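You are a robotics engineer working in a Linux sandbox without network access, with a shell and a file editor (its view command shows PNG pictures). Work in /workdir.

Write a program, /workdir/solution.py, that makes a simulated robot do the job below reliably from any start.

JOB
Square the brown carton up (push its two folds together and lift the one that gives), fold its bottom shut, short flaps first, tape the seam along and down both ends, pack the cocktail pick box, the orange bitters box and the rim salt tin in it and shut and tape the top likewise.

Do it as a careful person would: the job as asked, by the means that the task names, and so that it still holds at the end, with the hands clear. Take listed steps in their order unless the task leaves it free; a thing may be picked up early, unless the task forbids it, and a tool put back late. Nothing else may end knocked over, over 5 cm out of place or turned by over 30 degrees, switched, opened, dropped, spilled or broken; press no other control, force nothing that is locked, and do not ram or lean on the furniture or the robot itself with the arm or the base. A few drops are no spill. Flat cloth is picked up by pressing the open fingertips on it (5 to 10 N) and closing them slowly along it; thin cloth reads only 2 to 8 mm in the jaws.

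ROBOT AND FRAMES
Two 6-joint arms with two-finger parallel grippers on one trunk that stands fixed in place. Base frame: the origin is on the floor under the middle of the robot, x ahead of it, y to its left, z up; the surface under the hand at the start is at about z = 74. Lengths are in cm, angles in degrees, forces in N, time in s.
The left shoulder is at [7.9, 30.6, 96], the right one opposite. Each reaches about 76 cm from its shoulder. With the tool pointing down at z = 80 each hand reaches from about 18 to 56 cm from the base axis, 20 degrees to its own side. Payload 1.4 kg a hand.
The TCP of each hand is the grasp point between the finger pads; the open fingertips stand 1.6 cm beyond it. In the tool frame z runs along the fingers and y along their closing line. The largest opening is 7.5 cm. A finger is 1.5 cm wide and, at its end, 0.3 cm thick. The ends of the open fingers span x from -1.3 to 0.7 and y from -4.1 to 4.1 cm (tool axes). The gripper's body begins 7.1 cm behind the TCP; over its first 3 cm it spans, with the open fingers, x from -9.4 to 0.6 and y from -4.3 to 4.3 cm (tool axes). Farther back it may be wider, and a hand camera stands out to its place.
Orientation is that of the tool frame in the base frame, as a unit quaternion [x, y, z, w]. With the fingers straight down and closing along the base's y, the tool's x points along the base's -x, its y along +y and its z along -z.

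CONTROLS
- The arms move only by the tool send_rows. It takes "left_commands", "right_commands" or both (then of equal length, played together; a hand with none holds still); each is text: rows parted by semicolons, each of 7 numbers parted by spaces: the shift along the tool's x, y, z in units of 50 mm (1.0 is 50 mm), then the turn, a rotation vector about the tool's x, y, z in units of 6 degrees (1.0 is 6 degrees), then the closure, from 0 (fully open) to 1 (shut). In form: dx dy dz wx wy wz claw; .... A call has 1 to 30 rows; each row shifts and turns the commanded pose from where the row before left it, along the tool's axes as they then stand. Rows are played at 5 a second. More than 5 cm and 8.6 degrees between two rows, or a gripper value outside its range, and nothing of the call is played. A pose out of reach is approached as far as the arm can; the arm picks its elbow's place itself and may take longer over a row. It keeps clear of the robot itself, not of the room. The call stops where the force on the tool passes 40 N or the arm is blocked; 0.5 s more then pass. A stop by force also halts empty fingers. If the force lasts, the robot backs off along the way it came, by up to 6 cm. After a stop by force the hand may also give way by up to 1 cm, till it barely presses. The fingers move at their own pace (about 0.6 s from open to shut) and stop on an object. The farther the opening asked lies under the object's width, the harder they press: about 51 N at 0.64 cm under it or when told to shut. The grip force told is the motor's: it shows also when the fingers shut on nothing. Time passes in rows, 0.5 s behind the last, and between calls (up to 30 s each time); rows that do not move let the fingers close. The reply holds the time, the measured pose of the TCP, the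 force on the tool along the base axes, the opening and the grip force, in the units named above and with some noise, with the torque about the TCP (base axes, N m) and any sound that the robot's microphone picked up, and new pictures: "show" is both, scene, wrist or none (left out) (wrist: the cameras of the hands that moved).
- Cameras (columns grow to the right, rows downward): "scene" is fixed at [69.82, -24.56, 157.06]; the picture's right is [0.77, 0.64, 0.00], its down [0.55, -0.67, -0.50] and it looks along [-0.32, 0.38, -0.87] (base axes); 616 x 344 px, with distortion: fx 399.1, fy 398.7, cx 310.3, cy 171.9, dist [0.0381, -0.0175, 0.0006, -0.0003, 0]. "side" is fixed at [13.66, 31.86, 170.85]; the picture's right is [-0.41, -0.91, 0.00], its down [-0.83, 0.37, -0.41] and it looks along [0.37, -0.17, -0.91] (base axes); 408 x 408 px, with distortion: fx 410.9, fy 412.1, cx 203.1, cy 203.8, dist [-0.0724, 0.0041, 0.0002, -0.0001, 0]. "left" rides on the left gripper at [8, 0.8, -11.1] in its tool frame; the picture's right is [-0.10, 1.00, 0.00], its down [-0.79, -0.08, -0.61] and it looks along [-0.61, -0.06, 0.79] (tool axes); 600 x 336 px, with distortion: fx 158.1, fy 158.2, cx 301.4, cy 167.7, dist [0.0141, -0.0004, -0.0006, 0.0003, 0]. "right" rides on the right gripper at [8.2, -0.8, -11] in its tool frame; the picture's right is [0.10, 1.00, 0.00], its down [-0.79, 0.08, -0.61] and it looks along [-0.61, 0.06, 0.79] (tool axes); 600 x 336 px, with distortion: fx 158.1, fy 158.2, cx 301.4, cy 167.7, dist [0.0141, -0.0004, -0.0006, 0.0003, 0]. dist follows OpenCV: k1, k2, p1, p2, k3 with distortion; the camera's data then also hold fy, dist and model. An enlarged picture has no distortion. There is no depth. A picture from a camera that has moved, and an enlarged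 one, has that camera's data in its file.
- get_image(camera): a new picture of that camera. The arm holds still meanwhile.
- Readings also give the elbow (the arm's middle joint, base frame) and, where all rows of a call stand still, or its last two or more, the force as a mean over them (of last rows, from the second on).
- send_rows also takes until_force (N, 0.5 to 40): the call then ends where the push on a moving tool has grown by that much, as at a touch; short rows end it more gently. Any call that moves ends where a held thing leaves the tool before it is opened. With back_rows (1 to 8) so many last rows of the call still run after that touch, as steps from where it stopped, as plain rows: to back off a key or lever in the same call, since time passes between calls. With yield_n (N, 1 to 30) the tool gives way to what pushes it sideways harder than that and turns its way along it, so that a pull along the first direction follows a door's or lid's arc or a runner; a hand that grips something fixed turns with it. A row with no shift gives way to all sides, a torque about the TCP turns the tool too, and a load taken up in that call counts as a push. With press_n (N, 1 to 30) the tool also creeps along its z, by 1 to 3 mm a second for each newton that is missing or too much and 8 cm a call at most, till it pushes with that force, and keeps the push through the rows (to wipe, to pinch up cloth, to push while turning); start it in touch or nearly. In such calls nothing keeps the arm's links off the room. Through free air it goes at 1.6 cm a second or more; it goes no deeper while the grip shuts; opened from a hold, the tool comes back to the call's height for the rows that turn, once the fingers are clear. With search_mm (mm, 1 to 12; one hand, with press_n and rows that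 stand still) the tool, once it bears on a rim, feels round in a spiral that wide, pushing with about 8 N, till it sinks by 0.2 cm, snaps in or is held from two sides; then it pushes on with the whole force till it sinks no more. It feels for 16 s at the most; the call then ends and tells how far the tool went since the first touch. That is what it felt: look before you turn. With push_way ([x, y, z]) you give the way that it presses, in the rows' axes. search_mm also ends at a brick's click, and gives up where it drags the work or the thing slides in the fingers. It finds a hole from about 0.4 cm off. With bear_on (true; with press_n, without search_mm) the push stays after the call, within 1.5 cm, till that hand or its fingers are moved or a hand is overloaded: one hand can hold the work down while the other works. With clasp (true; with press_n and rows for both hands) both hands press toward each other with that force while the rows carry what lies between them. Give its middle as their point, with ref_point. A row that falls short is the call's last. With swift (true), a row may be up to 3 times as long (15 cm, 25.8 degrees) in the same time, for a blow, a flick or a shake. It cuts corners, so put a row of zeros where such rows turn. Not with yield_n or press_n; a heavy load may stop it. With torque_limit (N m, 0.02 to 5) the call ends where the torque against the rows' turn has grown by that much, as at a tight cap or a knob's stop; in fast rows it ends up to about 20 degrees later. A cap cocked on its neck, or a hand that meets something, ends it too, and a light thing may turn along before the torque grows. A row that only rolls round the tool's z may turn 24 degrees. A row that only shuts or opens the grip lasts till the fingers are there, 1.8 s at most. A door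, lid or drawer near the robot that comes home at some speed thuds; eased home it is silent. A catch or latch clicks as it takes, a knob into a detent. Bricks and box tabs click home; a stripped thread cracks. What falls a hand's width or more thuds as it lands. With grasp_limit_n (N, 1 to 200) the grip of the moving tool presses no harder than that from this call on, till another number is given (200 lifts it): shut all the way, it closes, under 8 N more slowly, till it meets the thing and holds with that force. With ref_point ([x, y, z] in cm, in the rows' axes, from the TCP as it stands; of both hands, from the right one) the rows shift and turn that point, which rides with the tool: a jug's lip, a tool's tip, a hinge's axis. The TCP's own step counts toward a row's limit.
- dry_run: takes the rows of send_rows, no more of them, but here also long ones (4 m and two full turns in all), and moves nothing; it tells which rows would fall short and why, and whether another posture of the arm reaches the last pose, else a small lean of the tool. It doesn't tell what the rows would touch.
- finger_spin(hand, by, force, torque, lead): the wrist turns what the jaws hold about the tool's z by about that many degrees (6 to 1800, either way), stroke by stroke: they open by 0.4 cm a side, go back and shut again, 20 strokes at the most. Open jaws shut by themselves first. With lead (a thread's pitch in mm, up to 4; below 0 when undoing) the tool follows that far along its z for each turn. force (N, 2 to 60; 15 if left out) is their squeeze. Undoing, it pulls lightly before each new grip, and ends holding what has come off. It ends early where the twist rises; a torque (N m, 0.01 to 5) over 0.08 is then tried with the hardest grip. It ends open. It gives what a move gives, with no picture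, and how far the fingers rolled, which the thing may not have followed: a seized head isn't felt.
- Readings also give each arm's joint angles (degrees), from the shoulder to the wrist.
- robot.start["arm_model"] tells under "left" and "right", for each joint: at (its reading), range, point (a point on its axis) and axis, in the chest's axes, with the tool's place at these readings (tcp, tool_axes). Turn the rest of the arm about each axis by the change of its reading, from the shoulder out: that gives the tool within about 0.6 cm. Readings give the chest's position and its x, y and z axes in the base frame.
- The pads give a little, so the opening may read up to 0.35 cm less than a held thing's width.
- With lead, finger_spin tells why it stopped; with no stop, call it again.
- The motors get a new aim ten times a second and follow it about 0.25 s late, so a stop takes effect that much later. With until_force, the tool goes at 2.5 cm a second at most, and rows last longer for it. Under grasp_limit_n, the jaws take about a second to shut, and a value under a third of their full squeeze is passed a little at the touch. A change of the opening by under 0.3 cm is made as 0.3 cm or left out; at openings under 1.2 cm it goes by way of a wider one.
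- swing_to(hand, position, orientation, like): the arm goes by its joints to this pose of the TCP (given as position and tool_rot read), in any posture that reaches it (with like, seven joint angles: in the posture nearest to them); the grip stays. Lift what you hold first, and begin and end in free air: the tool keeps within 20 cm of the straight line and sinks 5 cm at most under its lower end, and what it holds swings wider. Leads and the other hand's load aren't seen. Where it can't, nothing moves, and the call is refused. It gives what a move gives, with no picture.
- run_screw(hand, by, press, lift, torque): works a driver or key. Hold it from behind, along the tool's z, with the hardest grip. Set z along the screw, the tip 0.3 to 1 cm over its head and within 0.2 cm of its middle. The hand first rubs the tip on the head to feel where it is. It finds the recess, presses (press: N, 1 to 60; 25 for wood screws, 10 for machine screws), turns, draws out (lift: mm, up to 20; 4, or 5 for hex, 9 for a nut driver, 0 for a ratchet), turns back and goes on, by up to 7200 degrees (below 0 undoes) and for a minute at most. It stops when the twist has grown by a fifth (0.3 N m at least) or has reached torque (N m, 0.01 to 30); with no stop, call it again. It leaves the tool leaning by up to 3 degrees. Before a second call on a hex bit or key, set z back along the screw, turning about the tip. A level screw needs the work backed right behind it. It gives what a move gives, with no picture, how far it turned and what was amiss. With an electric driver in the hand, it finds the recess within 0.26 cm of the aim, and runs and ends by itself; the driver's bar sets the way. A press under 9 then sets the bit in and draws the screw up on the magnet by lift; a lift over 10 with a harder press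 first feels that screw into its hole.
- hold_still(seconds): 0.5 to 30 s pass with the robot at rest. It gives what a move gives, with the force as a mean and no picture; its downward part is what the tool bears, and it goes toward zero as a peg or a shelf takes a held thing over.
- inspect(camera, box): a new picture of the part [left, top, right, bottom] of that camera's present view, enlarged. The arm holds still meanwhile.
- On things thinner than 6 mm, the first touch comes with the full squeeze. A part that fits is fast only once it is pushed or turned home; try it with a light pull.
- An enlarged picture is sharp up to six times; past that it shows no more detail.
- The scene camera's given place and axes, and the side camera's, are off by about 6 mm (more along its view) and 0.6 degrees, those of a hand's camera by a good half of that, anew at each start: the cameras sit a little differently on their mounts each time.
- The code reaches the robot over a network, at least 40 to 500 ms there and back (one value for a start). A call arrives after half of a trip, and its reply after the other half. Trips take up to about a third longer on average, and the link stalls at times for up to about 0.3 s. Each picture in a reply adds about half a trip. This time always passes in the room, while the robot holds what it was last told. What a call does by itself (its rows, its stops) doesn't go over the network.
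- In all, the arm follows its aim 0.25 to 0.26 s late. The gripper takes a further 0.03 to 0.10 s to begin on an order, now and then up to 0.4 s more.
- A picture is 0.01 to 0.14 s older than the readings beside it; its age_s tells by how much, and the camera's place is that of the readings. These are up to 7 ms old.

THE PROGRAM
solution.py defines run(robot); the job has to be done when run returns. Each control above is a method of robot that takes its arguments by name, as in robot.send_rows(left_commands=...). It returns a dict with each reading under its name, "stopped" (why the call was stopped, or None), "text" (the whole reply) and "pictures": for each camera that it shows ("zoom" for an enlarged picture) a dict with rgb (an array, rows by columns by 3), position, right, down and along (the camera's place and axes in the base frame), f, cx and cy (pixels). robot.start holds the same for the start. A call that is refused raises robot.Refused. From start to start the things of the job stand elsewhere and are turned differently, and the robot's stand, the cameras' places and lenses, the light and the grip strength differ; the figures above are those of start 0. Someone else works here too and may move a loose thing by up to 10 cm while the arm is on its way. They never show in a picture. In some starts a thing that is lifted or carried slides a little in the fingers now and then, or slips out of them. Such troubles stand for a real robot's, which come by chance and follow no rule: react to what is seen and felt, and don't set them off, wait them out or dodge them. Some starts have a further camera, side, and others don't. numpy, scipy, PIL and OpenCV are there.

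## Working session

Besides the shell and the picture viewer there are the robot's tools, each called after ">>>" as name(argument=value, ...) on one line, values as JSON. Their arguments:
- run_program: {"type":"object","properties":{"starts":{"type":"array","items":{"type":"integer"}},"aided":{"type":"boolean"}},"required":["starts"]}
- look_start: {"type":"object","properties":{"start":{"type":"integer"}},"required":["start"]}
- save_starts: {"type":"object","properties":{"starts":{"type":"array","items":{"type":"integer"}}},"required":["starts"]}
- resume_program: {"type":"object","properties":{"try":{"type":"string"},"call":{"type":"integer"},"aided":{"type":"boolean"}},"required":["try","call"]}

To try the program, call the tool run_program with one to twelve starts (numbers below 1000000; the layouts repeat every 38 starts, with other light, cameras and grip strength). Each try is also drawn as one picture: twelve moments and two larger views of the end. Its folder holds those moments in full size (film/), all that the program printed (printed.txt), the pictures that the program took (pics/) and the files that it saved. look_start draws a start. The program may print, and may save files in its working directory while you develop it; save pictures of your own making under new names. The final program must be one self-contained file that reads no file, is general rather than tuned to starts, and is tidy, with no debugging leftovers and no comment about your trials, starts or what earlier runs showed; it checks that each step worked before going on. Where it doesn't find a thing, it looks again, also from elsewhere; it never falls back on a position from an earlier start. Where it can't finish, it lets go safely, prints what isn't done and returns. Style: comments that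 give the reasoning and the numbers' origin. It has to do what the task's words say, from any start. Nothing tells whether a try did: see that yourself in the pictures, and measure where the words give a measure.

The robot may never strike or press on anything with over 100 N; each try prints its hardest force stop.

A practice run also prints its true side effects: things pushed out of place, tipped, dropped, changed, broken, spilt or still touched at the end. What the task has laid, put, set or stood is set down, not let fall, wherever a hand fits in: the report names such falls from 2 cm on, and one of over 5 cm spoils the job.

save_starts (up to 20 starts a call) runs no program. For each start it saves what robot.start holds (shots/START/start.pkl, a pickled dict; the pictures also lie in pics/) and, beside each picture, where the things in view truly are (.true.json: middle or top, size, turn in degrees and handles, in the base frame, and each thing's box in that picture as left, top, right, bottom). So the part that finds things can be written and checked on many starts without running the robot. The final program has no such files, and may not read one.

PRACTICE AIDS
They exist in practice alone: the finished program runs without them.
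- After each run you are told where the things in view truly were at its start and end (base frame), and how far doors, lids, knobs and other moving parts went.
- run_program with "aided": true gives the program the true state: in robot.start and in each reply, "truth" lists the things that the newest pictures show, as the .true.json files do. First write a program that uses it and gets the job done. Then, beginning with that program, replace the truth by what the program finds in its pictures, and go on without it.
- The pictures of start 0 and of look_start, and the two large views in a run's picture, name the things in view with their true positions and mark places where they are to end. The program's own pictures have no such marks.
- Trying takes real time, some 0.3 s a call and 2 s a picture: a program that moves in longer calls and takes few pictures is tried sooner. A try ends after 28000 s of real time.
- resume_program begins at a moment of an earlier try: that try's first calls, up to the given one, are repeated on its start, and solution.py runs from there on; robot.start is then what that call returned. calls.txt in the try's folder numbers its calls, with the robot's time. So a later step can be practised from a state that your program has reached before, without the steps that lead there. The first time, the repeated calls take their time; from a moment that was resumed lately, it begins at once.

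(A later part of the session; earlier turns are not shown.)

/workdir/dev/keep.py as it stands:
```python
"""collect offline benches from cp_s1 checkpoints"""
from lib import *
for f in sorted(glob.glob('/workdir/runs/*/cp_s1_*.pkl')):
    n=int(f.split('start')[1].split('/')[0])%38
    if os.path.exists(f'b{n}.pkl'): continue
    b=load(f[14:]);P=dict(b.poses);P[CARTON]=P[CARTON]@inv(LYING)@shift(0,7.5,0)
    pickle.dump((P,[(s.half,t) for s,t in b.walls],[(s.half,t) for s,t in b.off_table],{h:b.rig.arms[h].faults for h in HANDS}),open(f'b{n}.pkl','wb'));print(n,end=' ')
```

>>> run_program(starts=[0,8,13,21,19,20,23,24], aided=true)

```text
start 0: the program ran to its end; ended at 3737 s after 1721 calls; force stops 0; side effects: none; picture: runs/072_start0/film.png
truly, at the start (base frame, cm): brown carton middle [41.3, 12.3, 74.2], turned -105.0 degrees; cocktail pick box middle [41.1, 44.8, 76.0], turned -141.0 degrees; brown carton inside top [37.0, 13.5, 81.8], turned -105.0 degrees; orange bitters box middle [46.7, 37.8, 76.9], turned -141.0 degrees; rim salt tin middle [35.3, 52.0, 76.8], turned -141.0 degrees; brown carton back bottom flap middle [28.8, 0.1, 75.1], turned to 0.0 degrees (shut 90.0, open 0.0); brown carton back wall middle [37.4, -2.2, 75.1], turned to 178.0 degrees (shut 90.0, open 0.0); gift board middle [40.8, 45.2, 74.4], turned -141.0 degrees; brown carton front bottom flap middle [32.7, 14.6, 74.2], turned to 0.0 degrees (shut 90.0, open 0.0); brown carton back top flap middle [46.0, -4.5, 75.1], turned to 0.0 degrees (shut 90.0, open 0.0); brown carton left bottom flap middle [33.9, 17.4, 74.8], turned to 0.0 degrees (shut 90.0, open 0.0); brown carton left wall middle [42.1, 15.2, 74.8], turned to 2.0 degrees (shut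 90.0, open 0.0); brown carton front top flap middle [49.9, 10.0, 74.2], turned to 0.0 degrees (shut 90.0, open 0.0); brown carton left top flap middle [50.3, 13.0, 74.8], turned to 0.0 degrees (shut 90.0, open 0.0); red tape gun middle [45.7, -29.5, 77.8], turned -17.0 degrees; tape gun board middle [46.1, -29.9, 74.4], turned -107.0 degrees
truly, at the end (base frame, cm): brown carton middle [39.5, 9.2, 89.5], turned -86.0 degrees; cocktail pick box middle [41.1, 44.8, 76.0], turned -141.0 degrees; orange bitters box middle [46.8, 37.9, 76.9], turned -142.0 degrees; rim salt tin middle [35.3, 52.0, 76.8], turned -141.0 degrees; brown carton front top flap middle [34.3, 8.9, 85.7], turned to 88.0 degrees (shut 90.0, open 0.0); brown carton left top flap middle [34.6, 15.4, 82.0], turned to 93.0 degrees (shut 90.0, open 0.0); brown carton left wall middle [38.8, 19.5, 81.8], turned to 87.4 degrees (shut 90.0, open 0.0); brown carton front bottom flap middle [48.3, 9.8, 89.4], turned to 1.5 degrees (shut 90.0, open 0.0); brown carton right top flap middle [35.4, 1.7, 81.7], turned to 92.1 degrees (shut 90.0, open 0.0); brown carton back top flap middle [34.3, 8.2, 78.0], turned to 87.9 degrees (shut 90.0, open 0.0); brown carton right wall middle [40.2, -1.8, 81.8], turned to 87.4 degrees (shut 90.0, open 0.0); brown carton left bottom flap middle [47.3, 20.0, 81.8], turned to 0.9 degrees (shut 90.0, open 0.0); brown carton back wall middle [39.5, 8.5, 74.2], turned to 92.6 degrees (shut 90.0, open 0.0); brown carton right bottom flap middle [48.6, -1.3, 81.9], turned to -0.0 degrees (shut 90.0, open 0.0); brown carton back bottom flap middle [48.4, 9.1, 74.3], turned to 1.3 degrees (shut 90.0, open 0.0); tape gun board middle [46.1, -29.9, 74.4], turned -107.0 degrees
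truly, parts that move: brown carton back bottom flap turns from 90 (shut) to 0 (open) degrees: 0 at the start, -2.5 to 6.8 on the way, 1.3 at the end; brown carton back wall turns from 90 (shut) to 0 (open) degrees: 178 at the start, 45 to 178 on the way, 92.6 at the end; brown carton front bottom flap turns from 90 (shut) to 0 (open) degrees: 0 at the start, -4.3 to 6.6 on the way, 1.5 at the end; brown carton back top flap turns from 90 (shut) to 0 (open) degrees: 0 at the start, -0.1 to 90.5 on the way, 87.9 at the end; brown carton left bottom flap turns from 90 (shut) to 0 (open) degrees: 0 at the start, -0.7 to 2.4 on the way, 0.9 at the end; brown carton left wall turns from 90 (shut) to 0 (open) degrees: 2 at the start, 2 to 135 on the way, 87.4 at the end; brown carton front top flap turns from 90 (shut) to 0 (open) degrees: 0 at the start, 0 to 90.7 on the way, 88 at the end; brown carton left top flap turns from 90 (shut) to 0 (open) degrees: 0 at the start, -0.1 to 157.9 on the way, 93 at the end

start 8: the program ran to its end; ended at 1695 s after 778 calls; force stops 0; side effects: none; picture: runs/072_start8/film.png
truly, at the start (base frame, cm): brown carton middle [42.3, 2.7, 74.2], turned -69.0 degrees; cocktail pick box middle [49.1, 42.5, 76.0], turned 60.0 degrees; brown carton inside top [38.2, 1.1, 81.8], turned -69.0 degrees; orange bitters box middle [41.2, 47.0, 76.9], turned 60.0 degrees; rim salt tin middle [57.1, 37.9, 76.8], turned 60.0 degrees; brown carton left bottom flap middle [33.3, 2.5, 74.8], turned to 0.0 degrees (shut 90.0, open 0.0); brown carton front bottom flap middle [34.0, -0.4, 74.2], turned to 0.0 degrees (shut 90.0, open 0.0); brown carton left wall middle [41.3, 5.5, 74.8], turned to 2.0 degrees (shut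 90.0, open 0.0); brown carton back bottom flap middle [39.3, -14.5, 75.1], turned to 0.0 degrees (shut 90.0, open 0.0); brown carton back wall middle [47.6, -11.4, 75.1], turned to 178.0 degrees (shut 90.0, open 0.0); brown carton left top flap middle [49.2, 8.5, 74.8], turned to 0.0 degrees (shut 90.0, open 0.0); brown carton front top flap middle [50.7, 5.8, 74.2], turned to 0.0 degrees (shut 90.0, open 0.0); gift board middle [49.5, 42.3, 74.4], turned 60.0 degrees; brown carton back top flap middle [55.9, -8.2, 75.1], turned to 0.0 degrees (shut 90.0, open 0.0); red tape gun middle [40.8, -34.2, 77.8], turned 4.0 degrees; tape gun board middle [41.3, -34.5, 74.4], turned -86.0 degrees
truly, at the end (base frame, cm): brown carton middle [44.4, -2.4, 86.6], turned -23.0 degrees; cocktail pick box middle [49.1, 42.5, 76.0], turned 60.0 degrees; orange bitters box middle [41.2, 47.0, 76.9], turned 60.0 degrees; rim salt tin middle [57.1, 37.9, 76.8], turned 60.0 degrees; brown carton back top flap middle [39.4, -15.9, 95.4], turned to 14.6 degrees (shut 90.0, open 0.0); brown carton left top flap middle [35.4, -6.8, 91.1], turned to 93.6 degrees (shut 90.0, open 0.0); brown carton back wall middle [39.0, -16.8, 86.6], turned to 92.4 degrees (shut 90.0, open 0.0); brown carton left wall middle [31.8, -5.5, 86.6], turned to 87.6 degrees (shut 90.0, open 0.0); brown carton front top flap middle [43.2, -5.2, 93.9], turned to 53.8 degrees (shut 90.0, open 0.0); brown carton right top flap middle [48.0, -12.3, 91.1], turned to 93.4 degrees (shut 90.0, open 0.0); brown carton back bottom flap middle [39.0, -16.7, 77.8], turned to 0.7 degrees (shut 90.0, open 0.0); brown carton left bottom flap middle [31.8, -5.5, 78.1], turned to 0.1 degrees (shut 90.0, open 0.0); brown carton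 right wall middle [51.5, -13.7, 86.6], turned to 87.6 degrees (shut 90.0, open 0.0); brown carton front bottom flap middle [44.1, -2.9, 77.8], turned to 7.7 degrees (shut 90.0, open 0.0); brown carton right bottom flap middle [51.5, -13.7, 78.1], turned to 0.8 degrees (shut 90.0, open 0.0); tape gun board middle [41.3, -34.7, 74.4], turned -86.0 degrees
truly, parts that move: brown carton left bottom flap turns from 90 (shut) to 0 (open) degrees: 0 at the start, 0 to 0.1 on the way, 0.1 at the end; brown carton front bottom flap turns from 90 (shut) to 0 (open) degrees: 0 at the start, -0.4 to 18.9 on the way, 7.7 at the end; brown carton left wall turns from 90 (shut) to 0 (open) degrees: 2 at the start, 2 to 135 on the way, 87.6 at the end; brown carton back bottom flap turns from 90 (shut) to 0 (open) degrees: 0 at the start, -4.4 to 3.8 on the way, 0.7 at the end; brown carton back wall turns from 90 (shut) to 0 (open) degrees: 178 at the start, 45 to 178 on the way, 92.4 at the end; brown carton left top flap turns from 90 (shut) to 0 (open) degrees: 0 at the start, 0 to 155.5 on the way, 93.6 at the end; brown carton front top flap turns from 90 (shut) to 0 (open) degrees: 0 at the start, 0 to 91.3 on the way, 53.8 at the end; brown carton back top flap turns from 90 (shut) to 0 (open) degrees: 0 at the start, -1.5 to 36.6 on the way, 14.6 at the end

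start 13: the program ran to its end; ended at 349 s after 152 calls; force stops 0; side effects: none; picture: runs/072_start13/film.png
truly, at the start (base frame, cm): brown carton middle [34.8, -2.7, 74.2], turned -90.0 degrees; cocktail pick box middle [41.3, 26.2, 76.0], turned -94.0 degrees; brown carton inside top [30.3, -2.7, 81.8], turned -90.0 degrees; orange bitters box middle [50.3, 25.6, 76.9], turned -94.0 degrees; rim salt tin middle [32.0, 26.8, 76.8], turned -94.0 degrees; gift board middle [40.8, 26.2, 74.4], turned -94.0 degrees; red tape gun middle [37.4, -43.9, 77.8], turned 0.0 degrees; brown carton back top flap middle [43.7, -17.7, 75.1], turned to 0.0 degrees (shut 90.0, open 0.0); brown carton back wall middle [34.8, -17.7, 75.1], turned to 178.0 degrees (shut 90.0, open 0.0); tape gun board middle [37.8, -44.2, 74.4], turned -90.0 degrees; brown carton back bottom flap middle [25.9, -17.7, 75.1], turned to 0.0 degrees (shut 90.0, open 0.0); brown carton left wall middle [34.8, 0.3, 74.8], turned to 2.0 degrees (shut 90.0, open 0.0); brown carton left top flap middle [43.3, 0.3, 74.8], turned to 0.0 degrees (shut 90.0, open 0.0); brown carton left bottom flap middle [26.3, 0.3, 74.8], turned to 0.0 degrees (shut 90.0, open 0.0); brown carton front top flap middle [43.7, -2.7, 74.2], turned to 0.0 degrees (shut 90.0, open 0.0); brown carton front bottom flap middle [25.9, -2.7, 74.2], turned to 0.0 degrees (shut 90.0, open 0.0)
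truly, at the end (base frame, cm): brown carton middle [39.2, 0.3, 84.8], turned -50.0 degrees; cocktail pick box middle [41.3, 26.2, 76.0], turned -94.0 degrees; brown carton inside top [40.7, -8.4, 85.2], turned -50.0 degrees; orange bitters box middle [50.3, 25.6, 76.9], turned -94.0 degrees; rim salt tin middle [32.0, 26.8, 76.8], turned -94.0 degrees; brown carton left bottom flap middle [39.9, -8.5, 91.7], turned to 83.3 degrees (shut 90.0, open 0.0); brown carton left wall middle [43.8, -5.2, 95.5], turned to 87.4 degrees (shut 90.0, open 0.0); brown carton front bottom flap middle [32.3, -5.3, 84.8], turned to -1.3 degrees (shut 90.0, open 0.0); brown carton back bottom flap middle [42.2, -17.1, 84.9], turned to 1.0 degrees (shut 90.0, open 0.0); brown carton back wall middle [49.0, -11.5, 84.9], turned to 92.6 degrees (shut 90.0, open 0.0); brown carton left top flap middle [50.4, 0.2, 95.5], turned to 0.1 degrees (shut 90.0, open 0.0); brown carton right bottom flap middle [40.9, -8.9, 78.0], turned to 91.6 degrees (shut 90.0, open 0.0); brown carton front top flap middle [46.1, 6.0, 84.8], turned to 1.0 degrees (shut 90.0, open 0.0); brown carton right wall middle [44.4, -6.0, 74.2], turned to 87.4 degrees (shut 90.0, open 0.0); brown carton back top flap middle [55.9, -5.8, 84.9], turned to 0.2 degrees (shut 90.0, open 0.0); gift board middle [40.8, 26.2, 74.4], turned -94.0 degrees
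truly, parts that move: brown carton back top flap turns from 90 (shut) to 0 (open) degrees: 0 at the start, -2.8 to 1.2 on the way, 0.2 at the end; brown carton back wall turns from 90 (shut) to 0 (open) degrees: 178 at the start, 45 to 178 on the way, 92.6 at the end; brown carton back bottom flap turns from 90 (shut) to 0 (open) degrees: 0 at the start, 0 to 1 on the way, 1 at the end; brown carton left wall turns from 90 (shut) to 0 (open) degrees: 2 at the start, 2 to 135 on the way, 87.4 at the end; brown carton left top flap turns from 90 (shut) to 0 (open) degrees: 0 at the start, 0 to 0.1 on the way, 0.1 at the end; brown carton left bottom flap turns from 90 (shut) to 0 (open) degrees: 0 at the start, 0 to 153.6 on the way, 83.3 at the end; brown carton front top flap turns from 90 (shut) to 0 (open) degrees: 0 at the start, 0 to 1.7 on the way, 1 at the end; brown carton front bottom flap turns from 90 (shut) to 0 (open) degrees: 0 at the start, -1.5 to 2.7 on the way, -1.3 at the end

start 21: the program ran to its end; ended at 1820 s after 855 calls; force stops 1, the hardest at 46 N; side effects: none; picture: runs/072_start21/film.png
truly, at the start (base frame, cm): brown carton middle [34.8, 12.3, 74.2], turned -90.0 degrees; cocktail pick box middle [43.9, 40.0, 76.0], turned -80.0 degrees; brown carton inside top [30.3, 12.3, 81.8], turned -90.0 degrees; orange bitters box middle [52.8, 41.5, 76.9], turned -80.0 degrees; rim salt tin middle [34.7, 38.4, 76.8], turned -80.0 degrees; brown carton back bottom flap middle [25.9, -2.7, 75.1], turned to 0.0 degrees (shut 90.0, open 0.0); brown carton back wall middle [34.8, -2.7, 75.1], turned to 178.0 degrees (shut 90.0, open 0.0); brown carton front bottom flap middle [25.9, 12.3, 74.2], turned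 to 0.0 degrees (shut 90.0, open 0.0); brown carton left bottom flap middle [26.3, 15.3, 74.8], turned to 0.0 degrees (shut 90.0, open 0.0); brown carton left wall middle [34.8, 15.3, 74.8], turned to 2.0 degrees (shut 90.0, open 0.0); brown carton back top flap middle [43.7, -2.7, 75.1], turned to 0.0 degrees (shut 90.0, open 0.0); brown carton front top flap middle [43.7, 12.3, 74.2], turned to 0.0 degrees (shut 90.0, open 0.0); brown carton left top flap middle [43.3, 15.3, 74.8], turned to 0.0 degrees (shut 90.0, open 0.0); red tape gun middle [37.3, -28.9, 77.8], turned 0.0 degrees; tape gun board middle [37.8, -29.2, 74.4], turned -90.0 degrees; gift board middle [43.4, 39.9, 74.4], turned -80.0 degrees
truly, at the end (base frame, cm): cocktail pick box middle [43.9, 40.0, 76.0], turned -80.0 degrees; brown carton inside top [35.8, 7.3, 81.8], turned 58.0 degrees; orange bitters box middle [52.8, 41.5, 76.9], turned -80.0 degrees; rim salt tin middle [34.7, 38.4, 76.8], turned -80.0 degrees; brown carton back top flap middle [24.8, 14.9, 89.5], turned to 0.4 degrees (shut 90.0, open 0.0); brown carton back wall middle [32.3, 10.2, 89.5], turned to 92.6 degrees (shut 90.0, open 0.0); brown carton back bottom flap middle [36.7, 7.5, 85.7], turned to 89.3 degrees (shut 90.0, open 0.0); brown carton right top flap middle [30.6, 23.5, 81.8], turned to -0.0 degrees (shut 90.0, open 0.0); brown carton left top flap middle [19.3, 5.4, 81.9], turned to 1.2 degrees (shut 90.0, open 0.0); brown carton left wall middle [26.5, 0.8, 81.9], turned to 87.4 degrees (shut 90.0, open 0.0); brown carton right wall middle [37.8, 19.0, 81.9], turned to 87.4 degrees (shut 90.0, open 0.0); brown carton right bottom flap middle [39.7, 13.3, 82.0], turned to 90.5 degrees (shut 90.0, open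 0.0); brown carton left bottom flap middle [32.5, 1.6, 81.7], turned to 90.7 degrees (shut 90.0, open 0.0); brown carton front bottom flap middle [36.3, 7.0, 78.0], turned to 89.4 degrees (shut 90.0, open 0.0); brown carton front top flap middle [24.4, 14.3, 74.2], turned to 0.5 degrees (shut 90.0, open 0.0); red tape gun middle [38.8, -28.3, 77.8], turned 60.0 degrees
truly, parts that move: brown carton back bottom flap turns from 90 (shut) to 0 (open) degrees: 0 at the start, 0 to 90.4 on the way, 89.3 at the end; brown carton back wall turns from 90 (shut) to 0 (open) degrees: 178 at the start, 45 to 178 on the way, 92.6 at the end; brown carton front bottom flap turns from 90 (shut) to 0 (open) degrees: 0 at the start, -1.5 to 90.4 on the way, 89.4 at the end; brown carton left bottom flap turns from 90 (shut) to 0 (open) degrees: 0 at the start, 0 to 153.9 on the way, 90.7 at the end; brown carton left wall turns from 90 (shut) to 0 (open) degrees: 2 at the start, 2 to 135 on the way, 87.4 at the end; brown carton back top flap turns from 90 (shut) to 0 (open) degrees: 0 at the start, 0 to 1.9 on the way, 0.4 at the end; brown carton front top flap turns from 90 (shut) to 0 (open) degrees: 0 at the start, -5.3 to 2.4 on the way, 0.5 at the end; brown carton left top flap turns from 90 (shut) to 0 (open) degrees: 0 at the start, 0 to 1.5 on the way, 1.2 at the end

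start 19: the program ran to its end; ended at 293 s after 123 calls; force stops 0; side effects: none; picture: runs/072_start19/film.png
truly, at the start (base frame, cm): brown carton middle [45.0, 10.5, 74.2], turned -66.0 degrees; cocktail pick box middle [51.6, 47.6, 76.0], turned -18.0 degrees; brown carton inside top [40.9, 8.7, 81.8], turned -66.0 degrees; orange bitters box middle [54.5, 56.1, 76.9], turned -18.0 degrees; rim salt tin middle [48.7, 38.7, 76.8], turned -18.0 degrees; brown carton left bottom flap middle [36.0, 9.8, 74.8], turned to 0.0 degrees (shut 90.0, open 0.0); brown carton front bottom flap middle [36.9, 6.9, 74.2], turned to 0.0 degrees (shut 90.0, open 0.0); brown carton back bottom flap middle [43.1, -6.8, 75.1], turned to 0.0 degrees (shut 90.0, open 0.0); gift board middle [51.5, 47.1, 74.4], turned -18.0 degrees; brown carton left wall middle [43.8, 13.3, 74.8], turned to 2.0 degrees (shut 90.0, open 0.0); brown carton right bottom flap middle [44.7, -9.4, 74.4], turned to -0.0 degrees (shut 90.0, open 0.0); brown carton back wall middle [51.2, -3.1, 75.1], turned to 178.0 degrees (shut 90.0, open 0.0); brown carton left top flap middle [51.5, 16.8, 74.8], turned to 0.0 degrees (shut 90.0, open 0.0); brown carton right wall middle [52.5, -5.9, 74.4], turned to 2.0 degrees (shut 90.0, open 0.0); brown carton front top flap middle [53.1, 14.2, 74.2], turned to 0.0 degrees (shut 90.0, open 0.0); brown carton back top flap middle [59.3, 0.5, 75.1], turned to 0.0 degrees (shut 90.0, open 0.0)
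truly, at the end (base frame, cm): brown carton middle [43.0, 20.6, 74.2], turned -98.0 degrees; cocktail pick box middle [51.6, 47.6, 76.0], turned -18.0 degrees; brown carton inside top [38.6, 21.2, 81.8], turned -98.0 degrees; orange bitters box middle [54.5, 56.1, 76.9], turned -18.0 degrees; rim salt tin middle [48.7, 38.7, 76.8], turned -18.0 degrees; brown carton back bottom flap middle [32.3, 7.4, 78.5], turned to 0.0 degrees (shut 90.0, open 0.0); brown carton left bottom flap middle [35.0, 25.0, 76.5], turned to 0.0 degrees (shut 90.0, open 0.0); brown carton front bottom flap middle [34.2, 21.7, 74.2], turned to 0.1 degrees (shut 90.0, open 0.0); brown carton back wall middle [41.1, 6.2, 78.5], turned to 164.9 degrees (shut 90.0, open 0.0); brown carton left wall middle [43.4, 23.9, 76.5], turned to 15.1 degrees (shut 90.0, open 0.0); brown carton right bottom flap middle [32.2, 4.1, 76.1], turned to -0.0 degrees (shut 90.0, open 0.0); brown carton right wall middle [40.7, 2.9, 76.1], turned to 15.1 degrees (shut 90.0, open 0.0); brown carton left top flap middle [51.9, 22.8, 76.5], turned to -0.5 degrees (shut 90.0, open 0.0); brown carton back top flap middle [49.9, 5.1, 78.5], turned to 0.1 degrees (shut 90.0, open 0.0); brown carton front top flap middle [51.8, 19.4, 74.2], turned to 0.9 degrees (shut 90.0, open 0.0); brown carton right top flap middle [49.1, 1.8, 76.1], turned to -0.1 degrees (shut 90.0, open 0.0)
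truly, parts that move: brown carton left bottom flap turns from 90 (shut) to 0 (open) degrees: 0 at the start, 0 to 0 on the way, 0 at the end; brown carton front bottom flap turns from 90 (shut) to 0 (open) degrees: 0 at the start, 0 to 0.2 on the way, 0.1 at the end; brown carton back bottom flap turns from 90 (shut) to 0 (open) degrees: 0 at the start, 0 to 0 on the way, 0 at the end; brown carton left wall turns from 90 (shut) to 0 (open) degrees: 2 at the start, 2 to 37.3 on the way, 15.1 at the end; brown carton right bottom flap turns from 90 (shut) to 0 (open) degrees: -0 at the start, -0 to 0.1 on the way, -0 at the end; brown carton back wall turns from 90 (shut) to 0 (open) degrees: 178 at the start, 142.7 to 178 on the way, 164.9 at the end; brown carton left top flap turns from 90 (shut) to 0 (open) degrees: 0 at the start, -0.5 to 0 on the way, -0.5 at the end; brown carton right wall turns from 90 (shut) to 0 (open) degrees: 2 at the start, 2 to 37.3 on the way, 15.1 at the end

start 20: the program ran to its end; ended at 2659 s after 1368 calls; force stops 0; side effects: none; picture: runs/072_start20/film.png
truly, at the start (base frame, cm): brown carton middle [34.7, 7.5, 74.2], turned -96.0 degrees; cocktail pick box middle [37.5, 37.3, 76.0], turned 148.0 degrees; brown carton inside top [30.2, 8.0, 81.8], turned -96.0 degrees; orange bitters box middle [32.8, 29.6, 76.9], turned 148.0 degrees; rim salt tin middle [42.5, 45.2, 76.8], turned 148.0 degrees; brown carton front bottom flap middle [25.8, 8.4, 74.2], turned to 0.0 degrees (shut 90.0, open 0.0); brown carton left bottom flap middle [26.6, 11.4, 74.8], turned to 0.0 degrees (shut 90.0, open 0.0); brown carton left wall middle [35.0, 10.5, 74.8], turned to 2.0 degrees (shut 90.0,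 open 0.0); brown carton back bottom flap middle [24.2, -6.5, 75.1], turned to 0.0 degrees (shut 90.0, open 0.0); brown carton back wall middle [33.1, -7.4, 75.1], turned to 178.0 degrees (shut 90.0, open 0.0); brown carton right wall middle [32.7, -10.4, 74.4], turned to 2.0 degrees (shut 90.0, open 0.0); brown carton left top flap middle [43.4, 9.6, 74.8], turned to 0.0 degrees (shut 90.0, open 0.0); brown carton front top flap middle [43.5, 6.5, 74.2], turned to 0.0 degrees (shut 90.0, open 0.0); brown carton back top flap middle [41.9, -8.4, 75.1], turned to 0.0 degrees (shut 90.0, open 0.0); brown carton right top flap middle [41.2, -11.3, 74.4], turned to -0.0 degrees (shut 90.0, open 0.0); gift board middle [37.8, 37.7, 74.4], turned 148.0 degrees
truly, at the end (base frame, cm): brown carton middle [44.9, 5.7, 74.2], turned 76.0 degrees; cocktail pick box middle [37.5, 37.3, 76.0], turned 148.0 degrees; brown carton inside top [49.3, 4.6, 81.8], turned 76.0 degrees; orange bitters box middle [32.8, 29.6, 76.9], turned 148.0 degrees; rim salt tin middle [42.5, 45.2, 76.8], turned 148.0 degrees; brown carton back top flap middle [36.4, 8.3, 89.5], turned to 0.5 degrees (shut 90.0, open 0.0); brown carton right top flap middle [39.4, 18.3, 81.8], turned to 1.1 degrees (shut 90.0, open 0.0); brown carton back wall middle [45.1, 6.1, 89.5], turned to 91.9 degrees (shut 90.0, open 0.0); brown carton left top flap middle [34.1, -2.3, 81.9], turned to 1.0 degrees (shut 90.0, open 0.0); brown carton right wall middle [47.6, 16.2, 81.9], turned to 88.1 degrees (shut 90.0, open 0.0); brown carton left wall middle [42.4, -4.5, 81.9], turned to 88.1 degrees (shut 90.0, open 0.0); brown carton back bottom flap middle [50.0, 4.9, 85.7], turned to 88.7 degrees (shut 90.0, open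 0.0); brown carton front top flap middle [36.3, 7.9, 74.6], turned to 6.0 degrees (shut 90.0, open 0.0); brown carton left bottom flap middle [47.5, -1.8, 81.7], turned to 95.1 degrees (shut 90.0, open 0.0); brown carton front bottom flap middle [49.9, 4.4, 78.0], turned to 88.9 degrees (shut 90.0, open 0.0); gift board middle [37.8, 37.7, 74.4], turned 148.0 degrees
truly, parts that move: brown carton front bottom flap turns from 90 (shut) to 0 (open) degrees: 0 at the start, -1.5 to 90.6 on the way, 88.9 at the end; brown carton left bottom flap turns from 90 (shut) to 0 (open) degrees: 0 at the start, 0 to 162.7 on the way, 95.1 at the end; brown carton left wall turns from 90 (shut) to 0 (open) degrees: 2 at the start, 2 to 135 on the way, 88.1 at the end; brown carton back bottom flap turns from 90 (shut) to 0 (open) degrees: 0 at the start, 0 to 90.4 on the way, 88.7 at the end; brown carton back wall turns from 90 (shut) to 0 (open) degrees: 178 at the start, 45 to 178 on the way, 91.9 at the end; brown carton right wall turns from 90 (shut) to 0 (open) degrees: 2 at the start, 2 to 135 on the way, 88.1 at the end; brown carton left top flap turns from 90 (shut) to 0 (open) degrees: 0 at the start, -2.9 to 1.4 on the way, 1 at the end; brown carton front top flap turns from 90 (shut) to 0 (open) degrees: 0 at the start, -0.5 to 18.7 on the way, 6 at the end

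start 23: the program ran to its end; ended at 2477 s after 1146 calls; force stops 3, the hardest at 43 N; side effects: none; picture: runs/072_start23/film.png
truly, at the start (base frame, cm): brown carton middle [41.0, 9.5, 74.2], turned -85.0 degrees; cocktail pick box middle [43.4, 42.1, 76.0], turned 176.0 degrees; brown carton inside top [36.6, 9.2, 81.8], turned -85.0 degrees; orange bitters box middle [42.7, 33.1, 76.9], turned 176.0 degrees; rim salt tin middle [44.1, 51.4, 76.8], turned 176.0 degrees; brown carton front bottom flap middle [32.2, 8.8, 74.2], turned to 0.0 degrees (shut 90.0, open 0.0); brown carton back bottom flap middle [33.4, -6.1, 75.1], turned to 0.0 degrees (shut 90.0, open 0.0); brown carton left bottom flap middle [32.3, 11.8, 74.8], turned to 0.0 degrees (shut 90.0, open 0.0); brown carton right bottom flap middle [34.1, -9.1, 74.4], turned to -0.0 degrees (shut 90.0, open 0.0); brown carton left wall middle [40.8, 12.6, 74.8], turned to 2.0 degrees (shut 90.0, open 0.0); brown carton back wall middle [42.3, -5.4, 75.1], turned to 178.0 degrees (shut 90.0, open 0.0); gift board middle [43.4, 42.6, 74.4], turned 176.0 degrees; brown carton right wall middle [42.6, -8.4, 74.4], turned to 2.0 degrees (shut 90.0, open 0.0); brown carton left top flap middle [49.2, 13.3, 74.8], turned to 0.0 degrees (shut 90.0, open 0.0); brown carton front top flap middle [49.9, 10.3, 74.2], turned to 0.0 degrees (shut 90.0, open 0.0); brown carton back top flap middle [51.2, -4.6, 75.1], turned to 0.0 degrees (shut 90.0, open 0.0)
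truly, at the end (base frame, cm): brown carton middle [38.7, 4.6, 89.5], turned -113.0 degrees; cocktail pick box middle [43.4, 42.1, 76.0], turned 176.0 degrees; brown carton inside top [42.8, 2.9, 81.9], turned -113.0 degrees; orange bitters box middle [42.7, 33.1, 76.9], turned 176.0 degrees; rim salt tin middle [44.1, 51.4, 76.8], turned 176.0 degrees; brown carton front top flap middle [30.5, 8.1, 89.5], turned to 1.0 degrees (shut 90.0, open 0.0); brown carton left top flap middle [35.0, 17.5, 81.8], turned to -0.5 degrees (shut 90.0, open 0.0); brown carton right top flap middle [26.6, -2.1, 81.9], turned to 1.2 degrees (shut 90.0, open 0.0); brown carton right wall middle [34.4, -5.5, 81.8], turned to 87.4 degrees (shut 90.0, open 0.0); brown carton left wall middle [42.8, 14.2, 81.8], turned to 87.4 degrees (shut 90.0, open 0.0); brown carton front bottom flap middle [43.5, 2.6, 85.7], turned to 88.8 degrees (shut 90.0, open 0.0); brown carton right bottom flap middle [40.0, -3.7, 81.7], turned to 93.5 degrees (shut 90.0, open 0.0); brown carton left bottom flap middle [45.5, 8.9, 82.0], turned to 91.4 degrees (shut 90.0, open 0.0); brown carton back top flap middle [30.3, 7.5, 74.6], turned to 7.0 degrees (shut 90.0, open 0.0); brown carton back bottom flap middle [43.2, 2.0, 78.0], turned to 88.9 degrees (shut 90.0, open 0.0); brown carton back wall middle [38.5, 4.0, 74.2], turned to 92.6 degrees (shut 90.0, open 0.0)
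truly, parts that move: brown carton front bottom flap turns from 90 (shut) to 0 (open) degrees: 0 at the start, -2.6 to 90.4 on the way, 88.8 at the end; brown carton back bottom flap turns from 90 (shut) to 0 (open) degrees: 0 at the start, 0 to 90.5 on the way, 88.9 at the end; brown carton left bottom flap turns from 90 (shut) to 0 (open) degrees: 0 at the start, -0.2 to 155.7 on the way, 91.4 at the end; brown carton right bottom flap turns from 90 (shut) to 0 (open) degrees: -0 at the start, -0 to 158 on the way, 93.5 at the end; brown carton left wall turns from 90 (shut) to 0 (open) degrees: 2 at the start, 2 to 135 on the way, 87.4 at the end; brown carton back wall turns from 90 (shut) to 0 (open) degrees: 178 at the start, 45 to 178 on the way, 92.6 at the end; brown carton right wall turns from 90 (shut) to 0 (open) degrees: 2 at the start, 2 to 135 on the way, 87.4 at the end; brown carton left top flap turns from 90 (shut) to 0 (open) degrees: 0 at the start, -1.2 to 2.1 on the way, -0.5 at the end

start 24: the program ran to its end; ended at 3003 s after 1306 calls; force stops 1, the hardest at 49 N; side effects: none; picture: runs/072_start24/film.png
truly, at the start (base frame, cm): brown carton middle [41.7, 10.4, 74.2], turned -72.0 degrees; cocktail pick box middle [54.0, 43.2, 76.0], turned -89.0 degrees; brown carton inside top [37.5, 9.0, 81.8], turned -72.0 degrees; orange bitters box middle [63.0, 43.3, 76.9], turned -89.0 degrees; rim salt tin middle [44.7, 43.1, 76.8], turned -89.0 degrees; brown carton front bottom flap middle [33.3, 7.7, 74.2], turned to 0.0 degrees (shut 90.0, open 0.0); brown carton left bottom flap middle [32.7, 10.7, 74.8], turned to 0.0 degrees (shut 90.0, open 0.0); brown carton back bottom flap middle [37.8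, -6.6, 75.1], turned to 0.0 degrees (shut 90.0, open 0.0); brown carton right bottom flap middle [39.1, -9.4, 74.4], turned to -0.0 degrees (shut 90.0, open 0.0); brown carton left wall middle [40.8, 13.2, 74.8], turned to 2.0 degrees (shut 90.0, open 0.0); brown carton back wall middle [46.3, -3.9, 75.1], turned to 178.0 degrees (shut 90.0, open 0.0); brown carton right wall middle [47.2, -6.8, 74.4], turned to 2.0 degrees (shut 90.0, open 0.0); brown carton left top flap middle [48.9, 15.8, 74.8], turned to 0.0 degrees (shut 90.0, open 0.0); brown carton front top flap middle [50.2, 13.1, 74.2], turned to 0.0 degrees (shut 90.0, open 0.0); brown carton back top flap middle [54.8, -1.2, 75.1], turned to 0.0 degrees (shut 90.0, open 0.0); brown carton right top flap middle [55.3, -4.2, 74.4], turned to -0.0 degrees (shut 90.0, open 0.0)
truly, at the end (base frame, cm): brown carton middle [37.1, 9.5, 79.2], turned 81.0 degrees; cocktail pick box middle [54.4, 44.2, 76.0], turned -93.0 degrees; brown carton inside top [44.8, 8.2, 75.0], turned 81.0 degrees; orange bitters box middle [63.4, 43.7, 76.9], turned -93.0 degrees; rim salt tin middle [45.1, 44.6, 76.8], turned -93.0 degrees; brown carton front top flap middle [37.3, 9.5, 88.1], turned to 6.5 degrees (shut 90.0, open 0.0); brown carton right top flap middle [46.3, 19.1, 87.9], turned to 1.0 degrees (shut 90.0, open 0.0); brown carton left top flap middle [42.8, -1.9, 87.9], turned to 1.2 degrees (shut 90.0, open 0.0); brown carton right wall middle [46.5, 19.1, 79.5], turned to 87.4 degrees (shut 90.0, open 0.0); brown carton back top flap middle [52.1, 7.7, 88.5], turned to 0.9 degrees (shut 90.0, open 0.0); brown carton left wall middle [43.0, -2.0, 79.5], turned to 87.4 degrees (shut 90.0, open 0.0); brown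 carton front bottom flap middle [41.0, 8.8, 74.2], turned to 88.4 degrees (shut 90.0, open 0.0); brown carton right bottom flap middle [46.2, 15.3, 74.9], turned to 91.7 degrees (shut 90.0, open 0.0); brown carton back wall middle [52.4, 7.6, 79.7], turned to 92.6 degrees (shut 90.0, open 0.0); brown carton left bottom flap middle [43.6, 1.8, 74.8], turned to 89.7 degrees (shut 90.0, open 0.0); brown carton back bottom flap middle [48.8, 8.2, 74.4], turned to 88.3 degrees (shut 90.0, open 0.0)
truly, parts that move: brown carton front bottom flap turns from 90 (shut) to 0 (open) degrees: 0 at the start, -4.3 to 90.4 on the way, 88.4 at the end; brown carton left bottom flap turns from 90 (shut) to 0 (open) degrees: 0 at the start, 0 to 152.7 on the way, 89.7 at the end; brown carton back bottom flap turns from 90 (shut) to 0 (open) degrees: 0 at the start, -5.6 to 90.5 on the way, 88.3 at the end; brown carton right bottom flap turns from 90 (shut) to 0 (open) degrees: -0 at the start, -0 to 157.5 on the way, 91.7 at the end; brown carton left wall turns from 90 (shut) to 0 (open) degrees: 2 at the start, 2 to 135 on the way, 87.4 at the end; brown carton back wall turns from 90 (shut) to 0 (open) degrees: 178 at the start, 45 to 178 on the way, 92.6 at the end; brown carton right wall turns from 90 (shut) to 0 (open) degrees: 2 at the start, 2 to 135 on the way, 87.4 at the end; brown carton left top flap turns from 90 (shut) to 0 (open) degrees: 0 at the start, -2.8 to 2.3 on the way, 1.2 at the end
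```

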